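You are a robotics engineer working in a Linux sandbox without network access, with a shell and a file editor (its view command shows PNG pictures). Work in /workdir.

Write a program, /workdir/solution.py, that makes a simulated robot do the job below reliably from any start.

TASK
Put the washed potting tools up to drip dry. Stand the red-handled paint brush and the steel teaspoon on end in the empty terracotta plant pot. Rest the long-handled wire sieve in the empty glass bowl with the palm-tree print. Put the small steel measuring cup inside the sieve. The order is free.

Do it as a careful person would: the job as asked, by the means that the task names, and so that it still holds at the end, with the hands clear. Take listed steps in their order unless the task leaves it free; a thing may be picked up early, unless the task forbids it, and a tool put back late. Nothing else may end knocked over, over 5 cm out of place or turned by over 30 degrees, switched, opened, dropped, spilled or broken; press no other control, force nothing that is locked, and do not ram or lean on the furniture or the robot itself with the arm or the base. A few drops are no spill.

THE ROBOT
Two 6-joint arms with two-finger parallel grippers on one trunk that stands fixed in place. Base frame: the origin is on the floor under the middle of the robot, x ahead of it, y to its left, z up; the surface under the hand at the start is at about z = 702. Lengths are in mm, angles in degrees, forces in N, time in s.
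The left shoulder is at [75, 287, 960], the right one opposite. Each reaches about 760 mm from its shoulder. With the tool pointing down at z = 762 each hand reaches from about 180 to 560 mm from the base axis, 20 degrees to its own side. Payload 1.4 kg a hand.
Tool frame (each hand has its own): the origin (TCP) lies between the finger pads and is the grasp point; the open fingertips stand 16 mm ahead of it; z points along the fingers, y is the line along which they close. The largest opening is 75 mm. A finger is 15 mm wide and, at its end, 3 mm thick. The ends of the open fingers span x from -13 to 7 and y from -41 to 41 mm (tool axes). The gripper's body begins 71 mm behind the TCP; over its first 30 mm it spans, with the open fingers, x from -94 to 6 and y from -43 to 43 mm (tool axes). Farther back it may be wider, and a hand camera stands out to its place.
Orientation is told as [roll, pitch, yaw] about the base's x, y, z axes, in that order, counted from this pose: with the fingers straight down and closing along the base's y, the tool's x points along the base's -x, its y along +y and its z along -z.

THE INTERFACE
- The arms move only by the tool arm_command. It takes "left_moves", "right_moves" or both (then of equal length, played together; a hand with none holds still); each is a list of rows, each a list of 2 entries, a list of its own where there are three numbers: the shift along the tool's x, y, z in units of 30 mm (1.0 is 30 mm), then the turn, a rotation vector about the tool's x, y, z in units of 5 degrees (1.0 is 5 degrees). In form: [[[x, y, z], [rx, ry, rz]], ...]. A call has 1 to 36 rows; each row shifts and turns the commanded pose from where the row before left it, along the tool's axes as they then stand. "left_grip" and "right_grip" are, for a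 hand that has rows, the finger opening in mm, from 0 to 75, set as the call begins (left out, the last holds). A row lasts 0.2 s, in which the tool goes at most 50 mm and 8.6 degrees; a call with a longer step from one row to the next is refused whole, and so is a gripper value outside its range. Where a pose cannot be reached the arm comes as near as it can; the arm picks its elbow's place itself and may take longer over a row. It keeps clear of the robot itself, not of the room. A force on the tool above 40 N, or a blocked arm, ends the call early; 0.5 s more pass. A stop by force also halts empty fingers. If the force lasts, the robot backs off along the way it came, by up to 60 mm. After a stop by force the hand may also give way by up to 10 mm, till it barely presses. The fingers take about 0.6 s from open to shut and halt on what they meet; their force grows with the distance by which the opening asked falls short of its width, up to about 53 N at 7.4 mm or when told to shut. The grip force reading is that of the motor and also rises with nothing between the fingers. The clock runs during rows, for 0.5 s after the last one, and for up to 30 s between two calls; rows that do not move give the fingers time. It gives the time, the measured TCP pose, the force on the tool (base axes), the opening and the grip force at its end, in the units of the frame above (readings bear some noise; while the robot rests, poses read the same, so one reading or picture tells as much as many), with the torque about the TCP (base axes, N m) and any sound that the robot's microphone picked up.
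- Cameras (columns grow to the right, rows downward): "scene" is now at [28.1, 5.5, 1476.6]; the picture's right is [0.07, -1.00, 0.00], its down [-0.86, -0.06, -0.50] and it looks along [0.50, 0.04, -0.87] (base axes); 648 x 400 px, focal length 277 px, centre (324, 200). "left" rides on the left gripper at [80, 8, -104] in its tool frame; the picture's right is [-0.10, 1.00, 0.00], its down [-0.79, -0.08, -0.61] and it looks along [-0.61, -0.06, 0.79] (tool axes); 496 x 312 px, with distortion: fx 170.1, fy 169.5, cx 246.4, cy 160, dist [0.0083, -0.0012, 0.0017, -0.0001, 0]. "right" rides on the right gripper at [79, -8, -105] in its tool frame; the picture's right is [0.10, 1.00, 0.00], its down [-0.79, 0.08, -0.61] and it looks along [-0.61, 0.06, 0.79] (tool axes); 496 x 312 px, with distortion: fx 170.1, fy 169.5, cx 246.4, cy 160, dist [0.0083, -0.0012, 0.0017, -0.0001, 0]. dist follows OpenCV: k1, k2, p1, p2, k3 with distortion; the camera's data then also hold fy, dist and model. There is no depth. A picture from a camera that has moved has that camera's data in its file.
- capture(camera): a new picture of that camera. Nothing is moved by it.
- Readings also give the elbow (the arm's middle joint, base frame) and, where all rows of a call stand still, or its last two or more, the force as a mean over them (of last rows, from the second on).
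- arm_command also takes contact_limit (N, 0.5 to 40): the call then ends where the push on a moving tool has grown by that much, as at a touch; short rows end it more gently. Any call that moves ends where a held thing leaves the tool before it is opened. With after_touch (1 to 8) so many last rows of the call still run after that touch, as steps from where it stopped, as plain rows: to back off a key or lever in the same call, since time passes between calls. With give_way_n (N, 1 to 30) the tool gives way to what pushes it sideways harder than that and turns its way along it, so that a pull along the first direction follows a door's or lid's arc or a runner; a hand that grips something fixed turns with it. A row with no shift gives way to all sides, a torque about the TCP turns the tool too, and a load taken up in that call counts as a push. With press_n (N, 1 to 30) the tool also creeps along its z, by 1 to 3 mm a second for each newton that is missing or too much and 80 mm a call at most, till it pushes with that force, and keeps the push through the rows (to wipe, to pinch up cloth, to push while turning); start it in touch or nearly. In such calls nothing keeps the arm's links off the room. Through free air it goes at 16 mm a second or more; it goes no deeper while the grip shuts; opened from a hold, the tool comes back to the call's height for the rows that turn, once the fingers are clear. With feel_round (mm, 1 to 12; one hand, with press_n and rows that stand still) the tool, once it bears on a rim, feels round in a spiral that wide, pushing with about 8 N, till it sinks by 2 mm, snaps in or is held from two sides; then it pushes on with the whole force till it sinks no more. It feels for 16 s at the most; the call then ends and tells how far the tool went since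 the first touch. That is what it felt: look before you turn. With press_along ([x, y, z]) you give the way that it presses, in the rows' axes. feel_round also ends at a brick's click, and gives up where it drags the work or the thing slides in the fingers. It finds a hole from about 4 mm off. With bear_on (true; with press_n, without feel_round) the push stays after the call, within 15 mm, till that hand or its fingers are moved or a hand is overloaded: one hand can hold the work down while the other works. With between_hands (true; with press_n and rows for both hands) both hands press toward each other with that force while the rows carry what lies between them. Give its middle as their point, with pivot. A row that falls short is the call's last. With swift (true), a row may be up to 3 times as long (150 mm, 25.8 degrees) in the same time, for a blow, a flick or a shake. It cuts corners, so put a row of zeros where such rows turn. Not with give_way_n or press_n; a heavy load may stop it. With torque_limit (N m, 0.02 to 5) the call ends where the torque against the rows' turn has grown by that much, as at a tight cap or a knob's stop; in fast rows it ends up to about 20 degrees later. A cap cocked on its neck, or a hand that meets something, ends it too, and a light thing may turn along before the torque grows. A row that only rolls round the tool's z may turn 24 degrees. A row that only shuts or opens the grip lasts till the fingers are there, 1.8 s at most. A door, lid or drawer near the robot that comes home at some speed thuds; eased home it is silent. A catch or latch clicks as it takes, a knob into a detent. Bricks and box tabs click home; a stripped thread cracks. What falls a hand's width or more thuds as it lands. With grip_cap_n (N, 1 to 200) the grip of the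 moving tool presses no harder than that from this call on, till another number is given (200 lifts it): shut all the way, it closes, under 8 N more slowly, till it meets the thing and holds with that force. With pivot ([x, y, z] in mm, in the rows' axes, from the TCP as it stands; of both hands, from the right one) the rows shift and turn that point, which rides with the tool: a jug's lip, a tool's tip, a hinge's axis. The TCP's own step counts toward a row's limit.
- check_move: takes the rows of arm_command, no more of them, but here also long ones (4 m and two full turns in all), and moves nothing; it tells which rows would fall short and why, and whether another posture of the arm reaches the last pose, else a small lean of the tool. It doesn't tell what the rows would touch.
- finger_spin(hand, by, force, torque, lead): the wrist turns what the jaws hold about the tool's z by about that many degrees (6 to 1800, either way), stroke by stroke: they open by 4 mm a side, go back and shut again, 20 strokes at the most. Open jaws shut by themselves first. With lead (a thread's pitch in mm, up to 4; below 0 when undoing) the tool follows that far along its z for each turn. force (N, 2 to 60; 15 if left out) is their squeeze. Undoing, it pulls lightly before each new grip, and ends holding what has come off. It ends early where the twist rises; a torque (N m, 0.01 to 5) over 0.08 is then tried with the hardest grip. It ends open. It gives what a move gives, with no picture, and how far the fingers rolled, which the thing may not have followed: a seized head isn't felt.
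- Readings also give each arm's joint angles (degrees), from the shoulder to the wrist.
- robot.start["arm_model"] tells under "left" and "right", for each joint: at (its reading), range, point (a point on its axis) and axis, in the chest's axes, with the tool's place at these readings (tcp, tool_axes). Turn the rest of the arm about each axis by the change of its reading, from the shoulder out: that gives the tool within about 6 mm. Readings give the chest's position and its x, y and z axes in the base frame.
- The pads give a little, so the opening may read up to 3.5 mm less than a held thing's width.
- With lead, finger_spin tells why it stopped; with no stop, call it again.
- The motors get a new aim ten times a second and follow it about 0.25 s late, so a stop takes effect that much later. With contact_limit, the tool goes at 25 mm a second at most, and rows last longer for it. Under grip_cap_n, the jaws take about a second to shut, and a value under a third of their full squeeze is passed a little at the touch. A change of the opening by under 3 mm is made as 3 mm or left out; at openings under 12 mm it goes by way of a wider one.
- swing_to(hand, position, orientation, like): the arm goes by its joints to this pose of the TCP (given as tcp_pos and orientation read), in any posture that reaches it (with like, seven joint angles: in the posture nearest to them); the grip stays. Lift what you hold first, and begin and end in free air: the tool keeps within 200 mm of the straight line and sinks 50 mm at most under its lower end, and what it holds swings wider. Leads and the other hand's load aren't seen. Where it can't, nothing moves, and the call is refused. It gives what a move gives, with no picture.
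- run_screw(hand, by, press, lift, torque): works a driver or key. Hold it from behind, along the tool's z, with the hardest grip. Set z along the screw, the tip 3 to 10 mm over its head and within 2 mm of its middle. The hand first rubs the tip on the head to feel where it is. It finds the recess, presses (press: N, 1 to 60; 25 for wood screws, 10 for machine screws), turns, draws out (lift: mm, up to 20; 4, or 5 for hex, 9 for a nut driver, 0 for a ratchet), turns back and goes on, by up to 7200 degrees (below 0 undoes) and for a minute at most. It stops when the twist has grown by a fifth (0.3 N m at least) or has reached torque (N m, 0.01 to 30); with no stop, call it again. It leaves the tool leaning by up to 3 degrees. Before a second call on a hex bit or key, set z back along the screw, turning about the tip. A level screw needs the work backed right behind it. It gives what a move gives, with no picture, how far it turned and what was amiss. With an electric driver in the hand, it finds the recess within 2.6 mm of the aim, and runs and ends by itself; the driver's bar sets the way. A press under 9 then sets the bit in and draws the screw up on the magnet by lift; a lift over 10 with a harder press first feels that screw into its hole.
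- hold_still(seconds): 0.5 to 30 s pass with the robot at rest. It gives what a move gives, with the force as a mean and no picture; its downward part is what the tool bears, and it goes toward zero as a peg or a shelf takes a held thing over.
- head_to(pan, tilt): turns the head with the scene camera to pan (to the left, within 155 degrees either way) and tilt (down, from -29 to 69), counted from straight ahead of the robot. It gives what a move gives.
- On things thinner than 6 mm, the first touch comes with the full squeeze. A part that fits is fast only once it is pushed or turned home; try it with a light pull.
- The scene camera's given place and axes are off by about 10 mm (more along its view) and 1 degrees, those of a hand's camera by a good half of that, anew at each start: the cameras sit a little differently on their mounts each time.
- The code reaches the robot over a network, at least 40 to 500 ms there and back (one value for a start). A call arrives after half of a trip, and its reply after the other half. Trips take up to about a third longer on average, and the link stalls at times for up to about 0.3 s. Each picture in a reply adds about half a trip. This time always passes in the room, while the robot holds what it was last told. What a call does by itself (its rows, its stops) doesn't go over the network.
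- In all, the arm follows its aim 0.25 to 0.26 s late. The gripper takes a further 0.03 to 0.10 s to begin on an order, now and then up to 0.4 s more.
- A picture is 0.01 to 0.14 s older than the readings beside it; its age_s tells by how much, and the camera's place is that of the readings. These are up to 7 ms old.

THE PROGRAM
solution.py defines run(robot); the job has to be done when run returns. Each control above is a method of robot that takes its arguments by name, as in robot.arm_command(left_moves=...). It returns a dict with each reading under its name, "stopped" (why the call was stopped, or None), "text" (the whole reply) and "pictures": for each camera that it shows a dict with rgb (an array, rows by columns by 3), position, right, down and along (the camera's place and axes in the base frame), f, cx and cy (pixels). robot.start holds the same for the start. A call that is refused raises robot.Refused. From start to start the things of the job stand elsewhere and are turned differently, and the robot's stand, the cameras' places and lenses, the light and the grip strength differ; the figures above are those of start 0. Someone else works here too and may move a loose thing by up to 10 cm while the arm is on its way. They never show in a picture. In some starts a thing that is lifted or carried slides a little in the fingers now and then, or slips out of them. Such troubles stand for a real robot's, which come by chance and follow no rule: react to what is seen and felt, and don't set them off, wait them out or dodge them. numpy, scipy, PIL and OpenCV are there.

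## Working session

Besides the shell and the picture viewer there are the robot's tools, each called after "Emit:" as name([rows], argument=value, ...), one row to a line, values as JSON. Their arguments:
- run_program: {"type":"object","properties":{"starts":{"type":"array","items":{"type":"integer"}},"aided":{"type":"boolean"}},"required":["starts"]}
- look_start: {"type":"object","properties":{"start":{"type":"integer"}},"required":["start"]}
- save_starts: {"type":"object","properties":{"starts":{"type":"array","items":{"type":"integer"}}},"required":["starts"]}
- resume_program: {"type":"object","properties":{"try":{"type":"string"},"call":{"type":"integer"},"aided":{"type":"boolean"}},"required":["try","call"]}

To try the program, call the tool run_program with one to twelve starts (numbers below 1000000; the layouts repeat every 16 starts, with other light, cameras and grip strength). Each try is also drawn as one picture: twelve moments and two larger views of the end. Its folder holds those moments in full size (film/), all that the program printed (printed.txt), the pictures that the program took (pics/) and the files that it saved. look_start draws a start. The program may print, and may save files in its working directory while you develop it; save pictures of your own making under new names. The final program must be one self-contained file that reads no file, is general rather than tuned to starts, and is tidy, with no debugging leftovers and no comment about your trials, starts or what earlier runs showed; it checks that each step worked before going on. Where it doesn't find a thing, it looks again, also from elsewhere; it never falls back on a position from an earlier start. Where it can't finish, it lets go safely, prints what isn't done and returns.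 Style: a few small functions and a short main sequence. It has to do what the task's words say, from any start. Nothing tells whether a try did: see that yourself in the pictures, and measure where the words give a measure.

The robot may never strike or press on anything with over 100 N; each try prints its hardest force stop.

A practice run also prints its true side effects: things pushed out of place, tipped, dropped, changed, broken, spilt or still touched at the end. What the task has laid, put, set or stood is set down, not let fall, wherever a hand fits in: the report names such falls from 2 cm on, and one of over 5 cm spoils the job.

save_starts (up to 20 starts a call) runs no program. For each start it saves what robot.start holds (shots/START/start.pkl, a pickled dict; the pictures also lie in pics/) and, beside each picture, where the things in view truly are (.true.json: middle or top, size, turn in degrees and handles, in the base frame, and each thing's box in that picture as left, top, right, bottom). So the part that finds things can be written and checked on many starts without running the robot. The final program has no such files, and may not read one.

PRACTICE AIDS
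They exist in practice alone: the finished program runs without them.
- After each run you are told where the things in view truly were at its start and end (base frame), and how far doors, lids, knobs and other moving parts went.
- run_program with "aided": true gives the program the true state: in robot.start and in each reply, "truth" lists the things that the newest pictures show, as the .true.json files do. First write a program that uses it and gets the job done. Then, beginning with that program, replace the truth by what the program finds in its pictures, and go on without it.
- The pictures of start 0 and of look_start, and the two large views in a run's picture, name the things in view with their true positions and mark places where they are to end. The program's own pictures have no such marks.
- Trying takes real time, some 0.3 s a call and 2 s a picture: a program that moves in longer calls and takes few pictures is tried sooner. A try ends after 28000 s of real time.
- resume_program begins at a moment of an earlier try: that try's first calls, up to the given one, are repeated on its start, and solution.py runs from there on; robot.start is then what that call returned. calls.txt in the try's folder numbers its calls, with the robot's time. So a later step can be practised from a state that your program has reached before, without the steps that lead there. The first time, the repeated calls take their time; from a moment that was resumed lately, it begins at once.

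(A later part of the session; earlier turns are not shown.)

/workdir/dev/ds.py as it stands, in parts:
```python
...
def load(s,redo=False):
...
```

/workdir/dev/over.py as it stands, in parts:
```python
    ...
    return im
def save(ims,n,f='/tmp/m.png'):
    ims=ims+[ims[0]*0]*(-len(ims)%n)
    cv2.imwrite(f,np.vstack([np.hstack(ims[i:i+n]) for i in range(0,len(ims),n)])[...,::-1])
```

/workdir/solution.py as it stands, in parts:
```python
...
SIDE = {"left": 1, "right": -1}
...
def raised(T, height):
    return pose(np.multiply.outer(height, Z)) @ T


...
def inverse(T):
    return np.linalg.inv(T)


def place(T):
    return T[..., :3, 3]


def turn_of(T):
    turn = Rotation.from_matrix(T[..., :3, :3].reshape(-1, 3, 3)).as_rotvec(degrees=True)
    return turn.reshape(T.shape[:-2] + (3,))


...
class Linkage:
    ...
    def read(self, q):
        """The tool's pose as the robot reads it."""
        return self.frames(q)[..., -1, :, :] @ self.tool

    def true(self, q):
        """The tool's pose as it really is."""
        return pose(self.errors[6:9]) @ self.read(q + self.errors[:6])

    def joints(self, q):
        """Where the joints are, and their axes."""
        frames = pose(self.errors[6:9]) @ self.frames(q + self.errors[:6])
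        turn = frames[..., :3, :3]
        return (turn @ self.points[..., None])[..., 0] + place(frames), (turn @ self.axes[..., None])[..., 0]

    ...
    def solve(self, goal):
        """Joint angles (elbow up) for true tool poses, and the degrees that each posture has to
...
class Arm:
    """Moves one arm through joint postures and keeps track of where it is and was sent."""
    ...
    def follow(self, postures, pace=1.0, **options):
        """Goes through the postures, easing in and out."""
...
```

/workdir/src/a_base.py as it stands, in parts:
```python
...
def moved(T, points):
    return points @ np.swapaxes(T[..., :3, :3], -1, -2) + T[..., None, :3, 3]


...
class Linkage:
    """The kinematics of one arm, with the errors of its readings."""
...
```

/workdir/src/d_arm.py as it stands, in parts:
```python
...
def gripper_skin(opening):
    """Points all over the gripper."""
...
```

```bash
cd /workdir; cut -c1-175 runs/007_start8/log.txt | sed -E 's/ +/ /g; s/\(.*\) mid/mid/' | awk '$1>=211 && $1<=470' | grep -vE 'hold change|vessel|grip [1-9]|table (plant|glass|sieve|teas)| \. lag.*F \[[^]]*\] *$' | grep -v 'brush q'
```

```text
211 501.5 plan measuring cup left cost inf grasp x103 tilt 49 cant -8 cam -1 q [ 32. 55. 85. 15. 41. -51.] -> [ 26. 84. 23. 87. 56. -117.] [660.9 2.5 742.4]
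211 501.5 plan measuring cup right cost 9.4 grasp x110 tilt 10 cant -0 cam +1 q [ 41. 65. 58. 65. 100. -49.] -> [47. 65. 58. 65. 85. 46.] [432.6 51. 702. ]
215 513.0 nudge measuring cup q0.39 mid [431.6 8.7 728. ] yaw -90 tilt 0 TRUE d[-0.6 0.6 0. ] yaw -90.0 tilt 0 foot [702.0, 754.0]
219 519.7 lowered [-0.8 0.3 -0.7] [ 0.2 -0.1 -0.2]
220 521.4 grip 0 -> 19.3 57.3 F [-3.2 -3.9 1.9] w19.3 in tool [-71.2 -2.3 15.6]
221 523.6 . lag 1.6 z 813 F [-0. 1. -4.] w19.3 in tool [-72.6 0.5 19.1]
223 523.6 hand measuring cup q0.28 mid [430.8 -2.1 774.6] yaw -92 tilt 7 TRUE d[ 5.6 -3.3 -5.4] yaw -90.0 tilt 4 foot [747.0, 813.0]
224 532.3 . lag 1.3 z 806 F [ 8. 7. -3.] w19.3 in tool [-72.1 -2.5 20.3]
226 532.3 hand measuring cup q0.09 mid [390.8 39.1 774. ] yaw 179 tilt 3 TRUE d[-1.5 -5. -5. ] yaw -178.0 tilt 3 foot [749.0, 809.0]
227 534.6 . lag 0.9 z 786 F [2. 1. 0.] w19.3 in tool [-72.5 -2.3 18.9]
228 535.9 . lag 0.7 z 783 F [1. 0. 1.] w19.3 in tool [-71.7 -2.6 19.8]
229 537.2 . lag 0.5 z 770 F [-0. -2. 2.] w19.3 in tool [-72.1 -2. 19.2]
230 538.4 . lag 0.5 z 762 F [ 0. -0. 0.] w19.3 in tool [-70.1 -1.4 20.1]
231 539.5 . lag 0.8 z 760 F [-3. -3. 1.] w19.3 in tool [-70.4 -1.2 19.8]
231 539.5 lowered [0.7 0.1 1.2] [-0. 0. 0.1]
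235 550.5 !! missing measuring cup 0.08/1.00
235 550.5 nudge measuring cup q0.28 mid [388.6 65.2 739.3] yaw -177 tilt 7 TRUE d[-4.6 2.1 11.3] yaw -176.0 tilt 0 foot [702.0, 754.0]
243 571.9 table measuring cup q0.41 mid [394.3 65.1 728. ] yaw -177 tilt 0 TRUE d[1.1 2. 0. ] yaw -176.0 tilt 0 foot [702.0, 754.0]
243 571.9 plan measuring cup left cost 2.9 grasp x113 tilt -40 cant 0 cam +1 q [ 51. 28. 134. -8. 119. 48.] -> [25. 56. 64. 30. 87. -1.] [665.9 7.3 741.7]
247 580.2 nudge measuring cup q0.53 mid [390.5 62.6 728. ] yaw -177 tilt 0 TRUE d[-2.7 -0.5 0. ] yaw -176.0 tilt 0 foot [702.0, 754.0]
247 580.2 level measuring cup q0.33 mid [402.4 62.6 728. ] yaw -177 tilt 0 TRUE d[ 9.2 -0.5 0. ] yaw -176.0 tilt 0 foot [702.0, 754.0]
251 584.9 lowered [ 5.9 3.1 65. ] [0.5 0.3 0.4]
252 586.8 grip 0 -> 0.0 43.3 F [-0.6 -0.7 1.7] w0.0 in tool [ 6.4 -1.5 112.3]
264 601.9 table measuring cup q0.29 mid [392.7 64.8 728. ] yaw -176 tilt 0 TRUE d[-0.6 1.6 0. ] yaw -176.0 tilt 0 foot [702.0, 754
264 601.9 plan measuring cup left cost 2.9 grasp x113 tilt -40 cant 0 cam +1 q [ 52. 28. 134. -7. 119. 49.] -> [25. 56. 64. 30. 87. -1.] [665.9 7.3 741.7]
268 605.6 nudge measuring cup q0.29 mid [392.7 64.8 728. ] yaw -176 tilt 0 TRUE d[-0.6 1.6 0. ] yaw -176.0 tilt 0 foot [702.0, 754.0]
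278 624.1 lowered [-100.9 273.2 372.7] [ 4.5 6.9 -5.8]
279 625.8 grip 0 -> 0.0 40.1 F [0.7 0.3 1.1] w0.0 in tool [ 116.1 -236.5 439.4]
296 657.3 table measuring cup q0.18 mid [392.1 65.6 728. ] yaw -178 tilt 0 TRUE d[-1.1 2.5 0. ] yaw -176.0 tilt 0 foot [702.0, 754
327 727.0 table measuring cup q0.33 mid [392.3 65.2 728. ] yaw -176 tilt 0 TRUE d[-0.9 2. 0. ] yaw -176.0 tilt 0 foot [702.0, 754
327 727.0 plan brush right cost 2.3 grasp x-33 tilt 10 cant -0 cam +1 q [ -1. 47. 105. 27. 82. 100.] -> [ -2. 48. 86. -9. 52. -13.] [ 644.4 -221.7 821.7]
335 742.2 lowered [-0.2 0.5 -0.2] [0. 0. 0.1]
336 744.1 grip 0 -> 22.3 56.8 F [ 1. -0.4 1.4] w22.3 in tool [31.4 3.3 14.9]
337 746.3 !! arm_command stopped in row 6 (right hand): the held thing left the tool; the commanded pose is now the []
351 780.6 plan brush right cost 2.3 grasp x-32 tilt 0 cant 0 cam +1 q [ 3. 46. 105. 30. 92. 102.] -> [ -3. 49. 95. -32. 50. -5.] [ 644.4 -221.7 821.7]
359 795.5 lowered [-1.9 0.5 0. ] [ 0.4 -0.1 -0.1]
360 797.3 grip 0 -> 22.3 57.5 F [-3.2 -0.9 2.1] w22.3 in tool [33.3 3.5 7.1]
361 800.2 . lag 0.9 z 830 F [ 0. -0. -4.] w22.3 in tool [32.9 2.3 6.7]
365 813.9 . lag 1.1 z 1005 F [-8. -1. -0.] w22.3 in tool [32.7 1.4 8.6]
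367 813.9 nudge plant pot q0.22 mid [ 603.7 -230.9 763.9] yaw -6 tilt 0 TRUE d[-1.6 -0. 4.9] yaw -129.0 tilt 0 foot [702.0, 817.0]
368 816.8 . lag 1.7 z 982 F [-5. 1. 1.] w22.3 in tool [33.4 1.6 10.1]
369 820.0 . lag 1.2 z 881 F [-0. -1. 2.] w22.3 in tool [32.5 0.8 10.2]
370 821.3 . lag 0.9 z 870 F [-0. 0. 2.] w22.3 in tool [33. 0.5 10.6]
371 822.4 . lag 0.6 z 861 F [-1. 1. 2.] w22.3 in tool [32.7 -0.3 9.8]
372 823.6 . lag 0.7 z 856 F [ 2. -1. 1.] w22.3 in tool [32.2 -0.7 9.1]
372 823.6 lowered [-0.9 0.9 -0.7] [-0.2 0.1 0.2]
376 833.2 !! moved measuring cup [391.0, 63.0, 728.0] -> [405.0, 68.0, 728.0] tcps [314. 140. 713.] [ 617. -248. 853.]
378 839.6 !! missing brush -0.01/1.00
386 859.5 plan measuring cup left cost 2.9 grasp x113 tilt -40 cant 0 cam +1 q [ 52. 28. 134. -7. 119. 49.] -> [25. 56. 64. 30. 87. -1.] [665.9 7.3 741.7]
391 866.4 nudge measuring cup q0.02 mid [389.6 66.3 728. ] yaw -177 tilt 0 TRUE d[-18.7 6.2 0. ] yaw -140.0 tilt 0 foot [702.0, 754.0]
391 866.4 level measuring cup q0.12 mid [409.3 60.3 728. ] yaw -141 tilt 0 TRUE d[1. 0.2 0. ] yaw -140.0 tilt 0 foot [702.0, 754.0]
394 873.7 !! missing measuring cup 0.02/1.00
394 873.7 nudge measuring cup q0.16 mid [398.5 85.6 728. ] yaw -176 tilt 0 TRUE d[-9.8 25.5 0. ] yaw -140.0 tilt 0 foot [702.0, 754.0]
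395 876.0 !! arm_command stopped in row 6 (left hand): the force on the tool passed its limit at 40 N (the readings []
405 901.7 table measuring cup q0.43 mid [408.9 62.1 728. ] yaw -140 tilt 0 TRUE d[0.7 1.9 0. ] yaw -140.0 tilt 0 foot [702.0, 754.0]
405 901.7 plan measuring cup left cost 3.1 grasp x113 tilt -40 cant 0 cam +1 q [ 53. 47. 95. 42. 127. 96.] -> [25. 56. 64. 30. 87. -1.] [665.9 7.3 741.7]
409 910.6 nudge measuring cup q0.49 mid [405.9 58.2 728. ] yaw -140 tilt 0 TRUE d[-2.4 -1.9 0. ] yaw -140.0 tilt 0 foot [702.0, 754.0]
409 910.6 level measuring cup q0.16 mid [393.3 39.6 728. ] yaw 71 tilt 0 TRUE d[-14.9 -20.5 0. ] yaw -140.0 tilt 0 foot [702.0, 754.0]
413 917.1 lowered [-0.2 -0.2 1. ] [-0.1 0.1 -0.1]
414 918.9 grip 0 -> 19.3 57.2 F [-0.5 0.7 1.9] w19.3 in tool [-40.4 1. 68.1]
415 920.8 . lag 2.0 z 796 F [ 2. -2. -4.] w19.3 in tool [-35.2 0.9 69.9]
417 920.8 hand measuring cup q0.04 mid [403.9 60.4 765.3] yaw -139 tilt 3 TRUE d[-3.4 0.3 0.3] yaw -140.0 tilt 3 foot [734.0, 796.0]
419 930.8 . lag 3.4 z 948 F [-4. 2. -1.] w19.3 in tool [-34.3 -3.2 68.6]
421 930.8 hand measuring cup q0.15 mid [626.6 24.2 910.2] yaw 151 tilt 7 TRUE d[0.4 2.1 0.2] yaw 153.0 tilt 10 foot [870.0, 951.0]
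421 930.8 nudge sieve q0.33 mid [620.5 -24.9 762.8] yaw -157 tilt 7 TRUE d[ 5.3 -0. -11.2] yaw -157.0 tilt 2 foot [723.0, 825.0]
422 935.0 . lag 1.8 z 878 F [-10. 5. -1.] w19.3 in tool [-33.8 0.2 68.2]
423 937.0 . lag 1.9 z 841 F [ 1. -0. 3.] w19.3 in tool [-33.7 1.1 68.2]
424 938.3 . lag 1.4 z 823 F [-5. 2. -0.] w19.3 in tool [-33.3 -0. 68.7]
425 939.6 . lag 1.3 z 819 F [ 7. -3. 0.] w19.3 in tool [-32.9 0. 69.1]
426 940.7 . lag 1.6 z 816 F [ 1. -1. 1.] w19.3 in tool [-34.1 0.7 68.2]
426 940.7 lowered [ 0.6 -0.8 2.4] [-0. -0.3 -0. ]
430 951.3 !! missing measuring cup 0.07/1.00
430 951.3 nudge measuring cup q0.16 mid [626.5 24.4 780.8] yaw 155 tilt 8 TRUE d[-5.8 -1.7 7.8] yaw 155.0 tilt 12 foot [729.0, 817.0]
467 1051.3 table measuring cup q0.07 mid [638.8 -13.2 728. ] yaw -65 tilt 0 TRUE d[ 6.5 -39.4 -45. ] yaw 155.0 tilt 12 foot [729.0, 
467 1051.3 end brush [630.0, -211.0, 808.0] tilt 61 [707.0, 909.0]
467 1051.3 end plant pot [603.0, -231.0, 759.0] tilt 0 [702.0, 817.0]
467 1051.3 end teaspoon [627.0, -214.0, 774.0] tilt 69 [706.0, 842.0]
467 1051.3 end measuring cup [630.0, 26.0, 773.0] tilt 12 [729.0, 817.0]
467 1051.3 end sieve [613.0, -25.0, 774.0] tilt 2 [723.0, 825.0]
467 1051.3 end glass bowl [670.0, 0.0, 742.0] tilt 0 [702.0, 783.0]
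467 1051.3 cpu 78
```

```bash
cd /workdir; ls runs/007_start8 | head -20; sed -n '245,256p' runs/007_start8/calls.txt | cut -c1-260; awk '$1>=244 && $1<=290' runs/007_start8/log.txt | grep -E 'lag|grip' | cut -c1-120; grep -n "def solve" -A3 src/a_base.py | head -5; python - <<'EOF'
import pickle
F,start=pickle.load(open('/workdir/runs/007_start8/fits.pkl','rb'))
print(start['arm_model']['left']['range']); print([k for k in start])
EOF
```

```text
calls.txt
film
film.png
fits.jpg
fits.pkl
log.txt
pics
printed.txt
solution.py
245 580.2 s arm_command
246 580.4 s capture
247 580.8 s capture
248 582.1 s arm_command
249 583.0 s arm_command
250 584.0 s arm_command
251 584.9 s arm_command
252 586.8 s arm_command
253 588.8 s arm_command
254 593.3 s arm_command
255 593.5 s capture
256 594.6 s arm_command
244 574.5 grip 43 -> 42.6 0.1 F [ 0.9 -0.3 -1.5] 
252 586.8 grip 0 -> 0.0 43.3 F [-0.6 -0.7  1.7] w0.0 in tool [  6.4  -1.5 112.3]
253 588.8 grip 43 -> 43.2 0.1 F [0.2 0.3 0.9] 
265 604.6 grip 43 -> 43.2 0.1 F [-4.6  2.5 -3.2] 
279 625.8 grip 0 -> 0.0 40.1 F [0.7 0.3 1.1] w0.0 in tool [ 116.1 -236.5  439.4]
280 627.5 grip 43 -> 42.8 0.0 F [ 0.  -0.3 -0.3] 
126:    def solve(self, goal):
127-        """Joint angles (elbow up) for true tool poses, and the degrees that each posture has to
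128-        spare.  Those are below zero where the pose is out of reach and only come near."""
129-        square = np.array([0, 0, 90, 0, 90, 0]) - self.errors[:6]  # forearm and tool straight ahead
[[-148.0, 173.0], [-88.0, 118.0], [0.0, 0.0], [2.0, 175.0], [-88.0, 88.0], [2.0, 178.0], [-118.0, 118.0]]
['stopped', 'text', 'time_s', 'left_tcp_pos', 'left_orientation', 'left_wrist_force', 'left_ft_torque', 'left_gripper_width', 'left_grasp_force', 'left_joint angles', 'left_elbow', 'right_tcp_pos', 'right_orientation', 'right_wrist_force', 'right_ft_torque', 'right_gripper_width', 'right_grasp_force', 'right_joint angles', 'right_elbow', 'chest position', 'chest axes', 'head pan, tilt', 'truth', 'arm_model']
```

```bash
cd /workdir; cp solution.py /tmp/keep.py; cat src/[a-e]_*.py > solution.py; cat >> solution.py <<'EOF'

def run(robot):
    np.set_printoptions(precision=1, suppress=True, linewidth=200)
    arm = Arm(robot, 'left'); other = Arm(robot, 'right')
    other.follow(other.PARKED[None]); arm.follow(arm.PARKED[None])
    robot.head_to(pan=0, tilt=57)
    goal = arm.link.true(np.array([51., 28, 134, -8, 119, 48]))
    raw = robot.arm_command
    seen = set()
    def spy(**k):
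        r = raw(**k)
        lines = [l for l in r['text'].split('\n') if l.split(':')[0] not in r and l[:25] not in seen or 'short' in l]
        seen.update(l[:25] for l in lines)
        print([l[:400] for l in lines]); return r
    class R: Refused = robot.Refused; arm_command = staticmethod(spy)
    arm.robot = R
    for h in (200, 150, 110, 80, 60):
        q = arm.link.solve(raised(goal, h))[0]
        arm.follow(q[None]); print(h, 'want', q, 'got', arm.q, 'joints', arm.link.joints(arm.q)[0][2:5].round().tolist())
    r = robot.check_move(left_moves=[[[0, 0, 1], [0, 0, 0]]]); print({k: v for k, v in r.items() if k != 'pictures'})
EOF
```

```text
(no output)
```

Emit:
run_program(starts=[8], aided=true)

```text
start 8: the program ran to its end; ended at 20 s after 9 calls; force stops 0; side effects: none; picture: runs/008_start8/film.png
truly, at the start (base frame, mm): paint brush middle [457.0, -206.0, 710.0], turned 79.0 degrees; clay plant pot middle [603.0, -231.0, 759.0], turned -128.0 degrees; teaspoon middle [520.0, 43.0, 709.0], turned 82.0 degrees; sieve middle [505.0, 259.0, 748.0], turned -13.0 degrees; medium palm-print bowl middle [670.0, 0.0, 742.0], turned -90.0 degrees; measuring cup middle [430.0, 8.0, 728.0], turned -90.0 degrees; flour scoop middle [420.0, -500.0, 723.0], turned -90.0 degrees; wooden spoon middle [520.0, -500.0, 710.0], turned -90.0 degrees; small nursery pot middle [430.0, -730.0, 744.0], turned -90.0 degrees
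truly, at the end (base frame, mm): paint brush middle [457.0, -206.0, 710.0], turned 79.0 degrees; clay plant pot middle [603.0, -231.0, 759.0], turned -128.0 degrees; teaspoon middle [520.0, 43.0, 709.0], turned 82.0 degrees; sieve middle [505.0, 259.0, 748.0], turned -13.0 degrees; medium palm-print bowl middle [670.0, 0.0, 742.0], turned -90.0 degrees; measuring cup middle [430.0, 8.0, 728.0], turned -90.0 degrees; left table drawer middle [555.0, 157.0, 597.0], slid to 0.0 (shut 0.0, open 300.0); flour scoop middle [420.0, -500.0, 723.0], turned -90.0 degrees; small nursery pot middle [430.0, -730.0, 744.0], turned -90.0 degrees; wooden spoon middle [520.0, -500.0, 710.0], turned -90.0 degrees
truly, parts that move: left table drawer slides from 0 (shut) to 300 (open) mm: 0 at the start, 0 to 0 on the way, 0 at the end
88.0, 1182.0], [277.0, 35.0, 1134.0]]
[]
150 want [ 51.    5.  120.8  28.3 119.   48. ] got [ 50.7   4.2 120.5  28.8 118.7  47.9] joints [[85.0, 270.0, 1223.0], [234.0, 87.0, 1133.0], [277.0, 34.0, 1084.0]]
[]
110 want [ 51.    9.1 126.2  18.7 119.   48. ] got [ 50.8   8.4 126.   19.  118.7  48. ] joints [[97.0, 255.0, 1221.0], [234.0, 86.0, 1092.0], [277.0, 33.0, 1044.0]]
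[]
80 want [ 51.   13.2 129.4  11.3 119.   48. ] got [ 50.9  12.9 129.   11.6 118.8  48.1] joints [[110.0, 239.0, 1217.0], [235.0, 85.0, 1061.0], [278.0, 32.0, 1013.0]]
[]
60 want [ 51.   16.4 131.1   6.4 119.   48. ] got [ 51.   16.1 130.7   6.9 118.8  48.1] joints [[119.0, 228.0, 1213.0], [235.0, 84.0, 1041.0], [277.0, 31.0, 992.0]]
{'stopped': None, 'text': 'every row is in reach', 'every row is in reach': '', 'truth': [{'name': 'paint brush', 'centre': [457.0, -206.0, 710.0], 'size': [220.0, 51.0, 17.0], 'yaw': 79.0, 'tilt': 0, 'foot_top_z': [702.0, 719.0], 'handles': [[445.0, -269.0, 710.0]]}, {'name': 'clay plant pot', 'centre': [603.0, -231.0, 759.0], 'size': [125.0, 125.0, 115.0], 'yaw': -128.0, 'tilt': 0, 'foot_top_z': [702.0, 817.0]}, {'name': 'teaspoon', 'centre': [520.0, 43.0, 709.0], 'size': [140.0, 29.0, 14.0], 'yaw': 82.0, 'tilt': 0, 'foot_top_z': [702.0, 716.0], 'handles': [[517.0, 24.0, 709.0]]}, {'name': 'sieve', 'centre': [505.0, 259.0, 748.0], 'size': [347.0, 170.0, 93.0], 'yaw': -13.0, 'tilt': 0, 'foot_top_z': [702.0, 795.0], 'handles': [[610.0, 234.0, 763.0]]}, {'name': 'medium palm-print bowl', 'centre': [670.0, 0.0, 742.0], 'size': [170.0, 170.0, 81.0], 'yaw': -90.0, 'tilt': 0, 'foot_top_z': [702.0, 783.0]}, {'name': 'measuring cup', 'centre': [430.0, 8.0, 728.0], 'size': [165.0, 78.0, 52.0], 'yaw': -90.0, 'tilt': 0, 'foot_top_z': [702.0, 754.0], 'handles': [[430.0, -41.0, 752.0]]}, {'name': 'left table drawer', 'centre': [555.0, 157.0, 597.0], 'handles': [[361.0, 158.0, 619.0]], 'moves': 'slides', 'axis': [-1.0, 0.0, 0.0], 'now': 0.0, 'shut_open': [0.0, 300.0]}, {'name': 'flour scoop', 'centre': [420.0, -500.0, 723.0], 'size': [219.0, 75.0, 41.0], 'yaw': -90.0, 'tilt': 0, 'foot_top_z': [702.0, 743.0], 'handles': [[421.0, -565.0, 727.0]]}, {'name':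 'small nursery pot', 'centre': [430.0, -730.0, 744.0], 'size': [95.0, 95.0, 85.0], 'yaw': -90.0, 'tilt': 0, 'foot_top_z': [702.0, 787.0]}, {'name': 'wooden spoon', 'centre': [520.0, -500.0, 710.0], 'size': [299.0, 48.0, 16.0], 'yaw': -90.0, 'tilt': 0, 'foot_top_z': [702.0, 718.0], 'handles': [[520.0, -441.0, 708.0]]}]}
```

```bash
cd /workdir; python - <<'EOF'
s=open('solution.py').read()
s=s.replace("for h in (200, 150, 110, 80, 60):","for h in (150, 60, 40, 20, 0, 0, 100):")
s=s.replace("    r = robot.check_move(left_moves=[[[0, 0, 1], [0, 0, 0]]]); print({k: v for k, v in r.items() if k != 'pictures'})\n","")
s=s.replace("print([l[:400] for l in lines]); return r","lines and print([l[:400] for l in lines], file=open('t.txt','a')); return r")
s=s.replace(".round().tolist())",".round().tolist(), file=open('t.txt','a'))")
open('solution.py','w').write(s)
EOF
```

```text
(no output)
```

Emit:
run_program(starts=[8])

```text
start 8: the program ran to its end; ended at 22 s after 10 calls; force stops 0; side effects: none; picture: runs/009_start8/film.png
truly, at the start (base frame, mm): paint brush middle [457.0, -206.0, 710.0], turned 79.0 degrees; clay plant pot middle [603.0, -231.0, 759.0], turned -128.0 degrees; teaspoon middle [520.0, 43.0, 709.0], turned 82.0 degrees; sieve middle [505.0, 259.0, 748.0], turned -13.0 degrees; medium palm-print bowl middle [670.0, 0.0, 742.0], turned -90.0 degrees; measuring cup middle [430.0, 8.0, 728.0], turned -90.0 degrees; flour scoop middle [420.0, -500.0, 723.0], turned -90.0 degrees; wooden spoon middle [520.0, -500.0, 710.0], turned -90.0 degrees; small nursery pot middle [430.0, -730.0, 744.0], turned -90.0 degrees
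truly, at the end (base frame, mm): paint brush middle [457.0, -206.0, 710.0], turned 79.0 degrees; clay plant pot middle [603.0, -231.0, 759.0], turned -128.0 degrees; teaspoon middle [520.0, 43.0, 709.0], turned 82.0 degrees; sieve middle [505.0, 259.0, 748.0], turned -13.0 degrees; medium palm-print bowl middle [670.0, 0.0, 742.0], turned -90.0 degrees; measuring cup middle [430.0, 8.0, 728.0], turned -90.0 degrees; flour scoop middle [420.0, -500.0, 723.0], turned -90.0 degrees; left table drawer middle [555.0, 157.0, 597.0], slid to 0.0 (shut 0.0, open 300.0); small nursery pot middle [430.0, -730.0, 744.0], turned -90.0 degrees; wooden spoon middle [520.0, -500.0, 710.0], turned -90.0 degrees
truly, parts that move: left table drawer slides from 0 (shut) to 300 (open) mm: 0 at the start, 0 to 0 on the way, 0 at the end
```

```bash
cd /workdir; cat runs/009_start8/t.txt
```

```text
150 want [ 51.    5.  120.8  28.3 119.   48. ] got [ 50.5   4.3 120.4  29.1 118.1  47.4] joints [[85.0, 269.0, 1223.0], [235.0, 87.0, 1133.0], [278.0, 35.0, 1084.0]]
60 want [ 51.   16.4 131.1   6.4 119.   48. ] got [ 50.6  15.8 130.6   7.2 118.2  47.7] joints [[118.0, 229.0, 1214.0], [236.0, 86.0, 1043.0], [279.0, 33.0, 994.0]]
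40 want [ 51.   20.  132.5   1.5 119.   48. ] got [ 50.7  19.3 132.1   2.2 118.3  47.8] joints [[128.0, 217.0, 1209.0], [235.0, 85.0, 1023.0], [279.0, 33.0, 974.0]]
20 want [ 51.   23.9 133.4  -3.3 119.   48. ] got [ 50.7  23.4 133.2  -2.9 118.3  47.8] joints [[139.0, 203.0, 1202.0], [235.0, 85.0, 1001.0], [279.0, 33.0, 952.0]]
0 want [ 51.  28. 134.  -8. 119.  48.] got [ 50.9  27.6 133.4  -7.1 118.3  47.9] joints [[150.0, 190.0, 1194.0], [236.0, 84.0, 982.0], [279.0, 31.0, 933.0]]
0 want [ 51.  28. 134.  -8. 119.  48.] got [ 50.9  27.6 133.4  -7.1 118.3  47.9] joints [[150.0, 190.0, 1194.0], [236.0, 84.0, 982.0], [279.0, 31.0, 933.0]]
100 want [ 51.   10.4 127.4  16.2 119.   48. ] got [ 50.7  10.9 128.   16.  118.4  47.8] joints [[104.0, 246.0, 1219.0], [235.0, 86.0, 1074.0], [277.0, 34.0, 1024.0]]
```

```bash
cd /workdir; cat src/[a-e]_*.py > solution.py; cat >> solution.py <<'EOF'

def run(robot):
    np.set_printoptions(precision=1, suppress=True, linewidth=200)
    r = robot.start
    show = lambda r: print([l[:330] for l in r['text'].split('\n') if not l.startswith(('right', 'chest', 'head', 'left_ft', 'left_grasp', 'left_grip', 'time'))][:9], r['right_joint angles'])
    show(r)
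    print(robot.check_move(left_moves=[[[0.2, 0, 0.3], [0, 0, 0]]] * 3)['text'])
    show(robot.arm_command(left_moves=[[[0.2, 0, 0.3], [0, 0, 0]]] * 3))
EOF
```

```text
(no output)
```

Emit:
resume_program(try="007_start8", call=248, aided=true)

```text
start 8: the program ran to its end; ended at 584 s after 2 calls; force stops 0; side effects: none; picture: runs/010_start8/film.png
truly, at the start (base frame, mm): paint brush middle [457.0, -206.0, 710.0], turned 79.0 degrees; clay plant pot middle [603.0, -231.0, 759.0], turned -128.0 degrees; teaspoon middle [520.0, 43.0, 709.0], turned 82.0 degrees; sieve middle [505.0, 259.0, 748.0], turned -13.0 degrees; medium palm-print bowl middle [670.0, 0.0, 742.0], turned -90.0 degrees; measuring cup middle [430.0, 8.0, 728.0], turned -90.0 degrees; flour scoop middle [420.0, -500.0, 723.0], turned -90.0 degrees; wooden spoon middle [520.0, -500.0, 710.0], turned -90.0 degrees; small nursery pot middle [430.0, -730.0, 744.0], turned -90.0 degrees
truly, at the end (base frame, mm): paint brush middle [457.0, -206.0, 710.0], turned 79.0 degrees; clay plant pot middle [603.0, -231.0, 759.0], turned -129.0 degrees; teaspoon middle [629.0, -217.0, 774.0], turned -161.0 degrees; sieve middle [614.0, -25.0, 774.0], turned -157.0 degrees; medium palm-print bowl middle [670.0, 0.0, 742.0], turned -90.0 degrees; measuring cup middle [391.0, 63.0, 728.0], turned -176.0 degrees; left table drawer middle [555.0, 157.0, 597.0], slid to 0.0 (shut 0.0, open 300.0); flour scoop middle [420.0, -500.0, 723.0], turned -90.0 degrees; small nursery pot middle [430.0, -730.0, 744.0], turned -90.0 degrees; wooden spoon middle [520.0, -500.0, 710.0], turned -90.0 degrees
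truly, parts that move: left table drawer slides from 0 (shut) to 300 (open) mm: 0 at the start, 0 to 0 on the way, 0 at the end; right table drawer slides from 0 (shut) to 300 (open) mm: 0 at the start, 0 to 0 on the way, 0 at the end; kitchen scale tare button slides from 0 (shut) to 2 (open) mm: -0 at the start, -0 to -0 on the way, -0 at the end
['left_tcp_pos: [321.0, 60.2, 816.3]', 'left_orientation: [-2.0, -37.2, 4.0]', 'left_wrist_force: [0.5, -0.4, 2.2]', 'left_joint angles: [50.7, 15.8, 0.0, 130.8, 8.1, 118.3, 47.6]', 'left_elbow: [118.0, 229.2, 1214.2]', "left hand out of reach, approached as far as the arm can: row 1 (row 1: the arm would meet the robot's body; short by 5.0 mm and 0.0 degrees)", "left joints allow a turn about the tool's z of: [170.0, -70.0]"] [-49.7, 0.6, 0.0, 99.5, 79.7, 90.4, 0.8]
every row is in reach
['left_tcp_pos: [322.5, 58.4, 781.9]', 'left_orientation: [-1.9, -37.2, 4.1]', 'left_wrist_force: [0.3, -0.3, 2.0]', 'left_joint angles: [50.7, 22.5, 0.0, 132.3, 0.0, 118.3, 47.8]', 'left_elbow: [136.1, 205.9, 1203.9]', "left joints allow a turn about the tool's z of: [170.0, -70.0]"] [-49.7, 0.6, 0.0, 99.5, 79.7, 90.4, 0.8]
```

```bash
cd /workdir; cat src/[a-e]_*.py > solution.py; cat >> solution.py <<'EOF'

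def run(robot):
    import pickle
    np.set_printoptions(precision=1, suppress=True, linewidth=200)
    arms = [Arm(robot, h) for h in SIDE]
    for a in arms: a.follow(a.PARKED[None])
    robot.head_to(pan=0, tilt=57)
    rng = np.random.default_rng(1); out = []
    f = open('t.txt', 'w')
    for arm in arms:
        arm.follow(np.array([[10., 30, 90, 40, 90, 0]]))
        Q = rng.uniform([-40, -10, 40, -85, 5, -115], [85, 90, 170, 85, 175, 115], (200000, 6))
        T = arm.link.read(Q); p = place(T)
        ok = (p[:, 0] > 230) & (p[:, 0] < 680) & (p[:, 2] > 710) & (p[:, 2] < 1020) & (abs(p[:, 1]) < 400) & (T[:, 2, 2] < 0.1)
        for q in Q[ok][:450]:
            path = np.linspace(arm.sent, q, 21); tools = arm.link.read(path); steps = inverse(tools[:-1]) @ tools[1:]
            rows = np.stack([place(steps) / 30, turn_of(steps) / 5], 1)
            out.append((arm.hand, path, robot.check_move(**{arm.hand + '_moves': rows.tolist()})['text']))
        arm.follow(arm.PARKED[None])
    pickle.dump((out, {k: v for k, v in robot.start.items() if k != 'pictures'}), open('check.pkl', 'wb'))
    arm = arms[0]; arm.follow(np.array([[10., 30, 90, 40, 90, 0]]))
    def go(shift, n):
        d = arm.link.read(arm.sent)[:3, :3].T @ shift / 30
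        r = robot.arm_command(left_moves=[[d.tolist(), [0, 0, 0]]] * n)
        print(shift, n, r['left_tcp_pos'], r['left_orientation'], [l[:300] for l in r['text'].split('\n') if 'reach' in l or 'commanded' in l], file=f, flush=True)
    go([0, 0, 0], 1); go([20, 0, 0], 12); go([-20, 0, 0], 6); go([-20, 0, 0], 6)
    go([20, 0, 0], 25); go([-20, 0, 0], 6); go([-20, 0, 0], 6)
EOF
```

```text
(no output)
```

Emit:
run_program(starts=[8], aided=true)

```text
start 8: the program ran to its end; ended at 249 s after 915 calls; force stops 0; side effects: none; picture: runs/011_start8/film.png
truly, at the start (base frame, mm): paint brush middle [457.0, -206.0, 710.0], turned 79.0 degrees; clay plant pot middle [603.0, -231.0, 759.0], turned -128.0 degrees; teaspoon middle [520.0, 43.0, 709.0], turned 82.0 degrees; sieve middle [505.0, 259.0, 748.0], turned -13.0 degrees; medium palm-print bowl middle [670.0, 0.0, 742.0], turned -90.0 degrees; measuring cup middle [430.0, 8.0, 728.0], turned -90.0 degrees; flour scoop middle [420.0, -500.0, 723.0], turned -90.0 degrees; wooden spoon middle [520.0, -500.0, 710.0], turned -90.0 degrees; small nursery pot middle [430.0, -730.0, 744.0], turned -90.0 degrees
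truly, at the end (base frame, mm): paint brush middle [457.0, -206.0, 710.0], turned 79.0 degrees; clay plant pot middle [603.0, -231.0, 759.0], turned -128.0 degrees; teaspoon middle [520.0, 43.0, 709.0], turned 82.0 degrees; sieve middle [505.0, 259.0, 748.0], turned -13.0 degrees; medium palm-print bowl middle [670.0, 0.0, 742.0], turned -90.0 degrees; measuring cup middle [430.0, 8.0, 728.0], turned -90.0 degrees; left table drawer middle [555.0, 157.0, 597.0], slid to 0.0 (shut 0.0, open 300.0); flour scoop middle [420.0, -500.0, 723.0], turned -90.0 degrees; small nursery pot middle [430.0, -730.0, 744.0], turned -90.0 degrees; wooden spoon middle [520.0, -500.0, 710.0], turned -90.0 degrees; plain glass tumbler middle [715.0, 475.0, 745.0], turned -20.0 degrees
truly, parts that move: left table drawer slides from 0 (shut) to 300 (open) mm: 0 at the start, 0 to 0 on the way, 0 at the end; right table drawer slides from 0 (shut) to 300 (open) mm: 0 at the start, 0 to 0 on the way, 0 at the end; kitchen scale tare button slides from 0 (shut) to 2 (open) mm: -0 at the start, -0 to -0 on the way, -0 at the end
```

```bash
cd /workdir; cat runs/011_start8/t.txt; python - <<'EOF'
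import pickle,collections,re
out,st=pickle.load(open('/workdir/runs/011_start8/check.pkl','rb'))
c=collections.Counter(re.sub(r'[-\d.]+','#',t)[:200] for _,_,t in out)
for k,n in c.most_common(8): print(n,k)
print([t for *_,t in out if 'body' in t][0])
EOF
```

```text
[0, 0, 0] 1 [485.9, 225.8, 878.4] [-0.3, -19.7, -9.6] []
[20, 0, 0] 12 [608.0, 224.6, 882.0] [0.3, -20.6, -10.0] ["left hand out of reach, approached as far as the arm can: row 7 (row 7: the arm can't take that pose from this posture; short by 20.0 mm and 0.0 degrees)"]
[-20, 0, 0] 6 [487.7, 225.8, 872.7] [-0.2, -19.3, -10.3] []
[-20, 0, 0] 6 [368.5, 224.0, 875.1] [-0.3, -19.3, -10.3] []
[20, 0, 0] 25 [607.2, 223.4, 881.0] [0.3, -20.5, -10.0] ["left hand out of reach, approached as far as the arm can: row 13 (row 13: the arm can't take that pose from this posture; short by 21.0 mm and 0.0 degrees)"]
[-20, 0, 0] 6 [487.0, 225.4, 872.7] [-0.1, -19.3, -10.3] []
[-20, 0, 0] 6 [367.9, 225.4, 874.7] [-0.3, -19.3, -10.3] []
818 every row is in reach
15 right hand would fall short: row # (row #: the arm would meet the robot's body; short by # mm and # degrees; no clear posture reaches the last pose from here; it does with the tool turned by [#, #, #]
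11 left hand would fall short: row # (row #: the arm would meet the robot's body; short by # mm and # degrees; no clear posture reaches the last pose from here; it does with the tool turned by [#, #, #] 
8 right hand would fall short: row #, # (row #: the arm would meet the robot's body; short by # mm and # degrees; no clear posture reaches the last pose from here; it does with the tool turned by [#, #,
7 left hand would fall short: row #, #, # (row #: the arm would meet the robot's body; short by # mm and # degrees; no clear posture reaches the last pose from here; it does with the tool turned by [#, 
7 right hand would fall short: row #, #, # (row #: the arm would meet the robot's body; short by # mm and # degrees; no clear posture reaches the last pose from here; it does with the tool turned by [#,
5 left hand would fall short: row #, #, #, #, # (row #: the arm would meet the robot's body; short by # mm and # degrees; no clear posture reaches the last pose from here)
4 left hand would fall short: row #, #, #, # (row #: the arm would meet the robot's body; short by # mm and # degrees; no clear posture reaches the last pose from here)
left hand would fall short: row 18, 19, 20 (row 18: the arm would meet the robot's body; short by 11.0 mm and 1.0 degrees; no clear posture reaches the last pose from here; it does with the tool turned by [-6.0, 14.0, -3.0] degrees about the base axes)
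```

```bash
cd /workdir/dev; cat > selfcol.py <<'EOF'
from ds import *
import re
np.set_printoptions(precision=0,suppress=True,linewidth=200)
out,st=pickle.load(open('/workdir/runs/011_start8/check.pkl','rb'))
L={h:Linkage(st,h) for h in SIDE}
good,bad,other=[],[],[]
for h,path,t in out:
    m=re.search(r'\(row (\d+): ([^;]*)',t); n=int(m[1]) if m else 21
    P=L[h].joints(path)[0]*[1,SIDE[h],1]; T=L[h].read(path)
    rec=[(path[i],P[i],place(T[i])*[1,SIDE[h],1],h) for i in range(21)]
    good+=rec[1:n]
    if m: (bad if 'body' in m[2] else other).append(rec[n]+(m[2],))
print(len(good),len(bad),len(other),set(o[-1] for o in other))
def axis_dist(P,i,j,x0=0):
    s=np.linspace(0,1,11)[:,None]; p=P[i]*(1-s)+P[j]*s; d=np.hypot(p[:,0]-x0,p[:,1]); k=d.argmin(); return d[k],p[k,2]
for q,P,p,h,_ in sorted(bad,key=lambda b:b[0][0])[::2]:
    print(h[0],q,'elbow',P[2],'wrist',P[3],P[4],'tcp',p,'fore %.0f z%.0f'%axis_dist(P,2,3),'hand %.0f'%axis_dist(P,3,4)[0])
pickle.dump((good,bad),open('/tmp/sc.pkl','wb'))
EOF
python selfcol.py
```

```text
17759 81 1 {'the arm would meet the other arm'}
l [-33.  11. 160. -23.  66.   2.] elbow [ 119.  339. 1219.] wrist [202. 393. 987.] [262. 433. 945.] tcp [308. 381. 772.] fore 359 z1219 hand 442
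r [-30.  59. 154. -19.  26.  75.] elbow [ 273.  423. 1095.] wrist [202. 382. 857.] [221. 393. 775.] tcp [254. 219. 753.] fore 433 z857 hand 433
l [ -8.  51. 123.  69.  14. -55.] elbow [ 282.  332. 1127.] wrist [368. 345. 890.] [322. 338. 820.] tcp [248. 173. 843.] fore 436 z1127 hand 467
r [ 19.  18. 154.  -9. 131.   9.] elbow [ 155.  266. 1211.] wrist [242. 236. 976.] [297. 216. 917.] tcp [292. 328. 768.] fore 308 z1211 hand 338
r [ 29.   7. 170. -31.  64. -77.] elbow [ 106.  275. 1222.] wrist [170. 240. 980.] [235. 204. 941.] tcp [266. 148. 774.] fore 292 z1101 hand 294
l [ 33.   0. 169. -32. 121.  -9.] elbow [  78.  288. 1224.] wrist [164. 232. 993.] [230. 189. 965.] tcp [307. 248. 806.] fore 284 z1016 hand 284
l [ 35.  18. 157.  23. 167.  -5.] elbow [ 142.  243. 1211.] wrist [209. 197. 973.] [221. 189. 890.] tcp [240. 374. 885.] fore 281 z1140 hand 287
r [ 37.  46. 158. -37. 160. -93.] elbow [ 227.  172. 1142.] wrist [191. 200. 894.] [234. 167. 830.] tcp [311. 324. 807.] fore 277 z894 hand 277
r [ 42.  11. 152.  35. 143. -82.] elbow [ 114.  252. 1219.] wrist [ 207.  168. 1000.] [217. 159. 917.] tcp [275. 321. 870.] fore 263 z1066 hand 267
r [ 44.  37. 168. -68. 131. -33.] elbow [ 190.  176. 1170.] wrist [153. 212. 923.] [210. 157. 895.] tcp [311. 238. 764.] fore 259 z1096 hand 259
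l [ 44.  21. 129.  64. 150.  83.] elbow [ 143.  220. 1206.] wrist [ 269.   98. 1025.] [263. 104. 942.] tcp [274. 264. 866.] fore 257 z1152 hand 283
r [ 47.  54. 119.  42. 138.  18.] elbow [ 220.  128. 1113.] wrist [279.  64. 877.] [272.  72. 793.] tcp [264. 250. 742.] fore 254 z1113 hand 281
r [ 51.  54. 142. -44. 167.  40.] elbow [ 207.  118. 1114.] wrist [200. 127. 862.] [244.  73. 815.] tcp [343. 199. 725.] fore 237 z862 hand 237
r [ 52.  42. 160. -62. 132. -24.] elbow [ 181.  145. 1156.] wrist [157. 175. 906.] [205. 113. 874.] tcp [309. 183. 738.] fore 231 z1156 hand 231
l [ 56.  57. 124.  80. 168.  38.] elbow [ 196.  101. 1104.] wrist [228.  54. 858.] [190. 110. 808.] tcp [278. 258. 871.] fore 221 z1104 hand 220
r [ 56.  66. 130.  12. 153. -45.] elbow [ 207.   84. 1067.] wrist [202.  92. 815.] [201.  92. 731.] tcp [288. 254. 722.] fore 222 z815 hand 222
l [ 57.  53. 133.  -9. 147. -82.] elbow [ 185.  106. 1119.] wrist [203.  78. 869.] [226.  42. 797.] tcp [340. 167. 741.] fore 213 z1119 hand 217
r [ 58.  38. 100.  37. 120.  52.] elbow [ 156.  145. 1168.] wrist [ 267.  -32. 1027.] [291. -71. 956.] tcp [308.   1. 790.] fore 209 z1140 hand 269
r [ 58.  28. 114.  22. 123.  68.] elbow [ 134.  179. 1194.] wrist [ 239.    9. 1039.] [269. -41. 979.] tcp [312.  -5. 808.] fore 208 z1132 hand 239
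r [ 59.  45. 110.  -2. 103.  52.] elbow [ 168.  122. 1145.] wrist [249. -13. 948.] [285. -72. 900.] tcp [298. -85. 719.] fore 207 z1126 hand 249
l [  60.   20.  132.   28.  102. -104.] elbow [ 116.  204. 1207.] wrist [ 200.   58. 1020.] [220.  24. 945.] tcp [272.  88. 792.] fore 202 z1076 hand 208
r [ 61.  34. 141.   7. 130. -70.] elbow [ 142.  152. 1178.] wrist [181.  82. 939.] [198.  49. 863.] tcp [291. 167. 764.] fore 197 z987 hand 198
r [ 62.  36. 143.   4. 137. -36.] elbow [ 141.  145. 1173.] wrist [172.  87. 930.] [188.  55. 854.] tcp [275. 190. 764.] fore 192 z930 hand 192
l [ 63.  27. 146.  26. 152.  19.] elbow [ 123.  174. 1194.] wrist [163.  95. 958.] [169.  83. 875.] tcp [246. 242. 816.] fore 189 z958 hand 189
l [ 63.  43.  99.  35. 136.  64.] elbow [ 149.  122. 1154.] wrist [237. -55. 998.] [256. -94. 926.] tcp [315.  -7. 778.] fore 188 z1123 hand 244
r [ 65.  46. 119.  47. 175. -34.] elbow [ 149.  110. 1143.] wrist [200.   2. 921.] [197.   8. 838.] tcp [324. 132. 887.] fore 181 z1077 hand 197
r [  66.   82.  107.   67.  167. -113.] elbow [176.  44. 997.] wrist [185.  24. 746.] [160.  80. 689.] tcp [313. 155. 711.] fore 181 z997 hand 179
r [ 66.  48. 129. -23. 133. -37.] elbow [ 150.  102. 1135.] wrist [178.  39. 892.] [206. -22. 842.] tcp [317.  54. 717.] fore 178 z1038 hand 182
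l [ 66.  22. 138.  69. 165. -73.] elbow [ 109.  191. 1204.] wrist [166.  64. 994.] [154.  92. 916.] tcp [295. 196. 954.] fore 178 z1015 hand 178
l [ 66.  44. 126.  29. 148. -46.] elbow [ 143.  113. 1148.] wrist [184.  20. 917.] [189.   9. 834.] tcp [299. 152. 801.] fore 177 z1056 hand 185
r [ 67.  42. 134. -40. 148. -18.] elbow [ 137.  120. 1157.] wrist [168.  47. 918.] [199. -27. 893.] tcp [334.  34. 782.] fore 173 z989 hand 174
l [ 67.  56. 110.  72. 143. -52.] elbow [ 153.   80. 1107.] wrist [199. -28. 884.] [183.  10. 812.] tcp [286. 160. 829.] fore 173 z1085 hand 183
l [ 68.  44. 138. -39. 143. -39.] elbow [ 136.  113. 1151.] wrist [156.  64. 904.] [185.  -6. 869.] tcp [319.  60. 762.] fore 169 z904 hand 169
l [ 69.  44.  93.  36. 140.  39.] elbow [ 133.  110. 1150.] wrist [ 208.  -87. 1011.] [ 225. -132.  943.] tcp [307. -38. 807.] fore 164 z1108 hand 226
r [ 69.  70.  82.  80. 140. -33.] elbow [ 154.   50. 1052.] wrist [ 214. -109.  865.] [202. -77. 789.] tcp [295.  82. 794.] fore 162 z1052 hand 216
r [ 72.  67.  84.  17. 157. -65.] elbow [ 140.   50. 1063.] wrist [ 193. -115.  880.] [ 210. -166.  816.] tcp [355. -67. 775.] fore 149 z1063 hand 225
r [ 73.  40. 133. -40. 146. -46.] elbow [ 115.  117. 1161.] wrist [140.  33. 925.] [164. -44. 902.] tcp [313.   1. 806.] fore 144 z948 hand 144
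r [  73.   44.  120.  -33.  123. -108.] elbow [ 118.  106. 1150.] wrist [154. -16. 932.] [177. -94. 914.] tcp [ 318. -128.  819.] fore 143 z1041 hand 155
r [ 76.  28. 127. -20. 128.  -6.] elbow [  94.  162. 1194.] wrist [132.   6. 999.] [151. -73. 976.] tcp [262. -80. 827.] fore 129 z1038 hand 132
l [  78.    7.  168.  -35.  159. -105.] elbow [  71.  249. 1222.] wrist [ 88. 170. 983.] [104.  94. 951.] tcp [269. 139. 919.] fore 191 z983 hand 140
l [ 83.  47.  82.  37. 135. -95.] elbow [  85.   87. 1139.] wrist [ 112. -139. 1031.] [ 118. -195.  969.] tcp [ 264. -163.  876.] fore 95 z1107 hand 178
```

```bash
cd /workdir/dev; cat > selfcol2.py <<'EOF'
from ds import *
import matplotlib; 
EOF
cat > selfcol2.py <<'EOF'
from ds import *
np.set_printoptions(precision=0,suppress=True,linewidth=200)
out,st=pickle.load(open('/workdir/runs/011_start8/check.pkl','rb')); L={h:Linkage(st,h) for h in SIDE}
good,bad=pickle.load(open('/tmp/sc.pkl','rb')); good=good[::3]
sk=gripper_skin(75)[::3]
def feats(R):
    o=[]
    for q,P,p,h,*_ in R:
        g=moved(L[h].read(q),sk); s=np.linspace(0,1,11)[:,None]; f=P[2]*(1-s)+P[3]*s
        o.append([g[:,0].min(),np.hypot(g[:,0],g[:,1]).min(),np.hypot(f[:,0],f[:,1]).min(),np.hypot(*P[3,:2]),p[0],q[0],q[2],np.hypot(*P[2,:2])])
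    return np.array(o)
G_,B_=feats(good),feats(bad)
im=np.full((620,1860,3),255,np.uint8)
for k,(a,b) in enumerate([(0,2),(4,3),(1,2)]):
    for F,c in((G_,(0,160,0)),(B_,(0,0,255))):
        for f in F:
            x,y=int((f[a]-100)*2),int(620-(f[b]-100)*2)
            if 0<x<600: cv2.circle(im,(x+620*k,y),2 if F is G_ else 4,c,-1)
    for v in range(100,400,50): cv2.putText(im,str(v),(620*k+(v-100)*2,615),0,.4,(0,0,0)); cv2.putText(im,str(v),(620*k,620-(v-100)*2),0,.4,(0,0,0))
cv2.imwrite('/tmp/m.png',cv2.resize(im,None,fx=.7,fy=.7,interpolation=cv2.INTER_AREA))
print(feats([(q,L['left'].joints(q)[0],place(L['left'].read(q)),'left') for q in np.array([[51,16,131,6,119,48.],[37,39,106,29,61,-73],[30,37,114,7,57,-62],[48,52,80,46,84,-37],[23,35,117,16,61,-61]])]))
EOF
python selfcol2.py
```

```text
[[169. 177. 235. 249. 325.  51. 131. 257.]
 [275. 275. 281. 368. 343.  37. 106. 281.]
 [321. 322. 301. 384. 394.  30. 114. 301.]
 [291. 291. 249. 363. 350.  48.  80. 249.]
 [318. 333. 319. 408. 380.  23. 117. 319.]]
```

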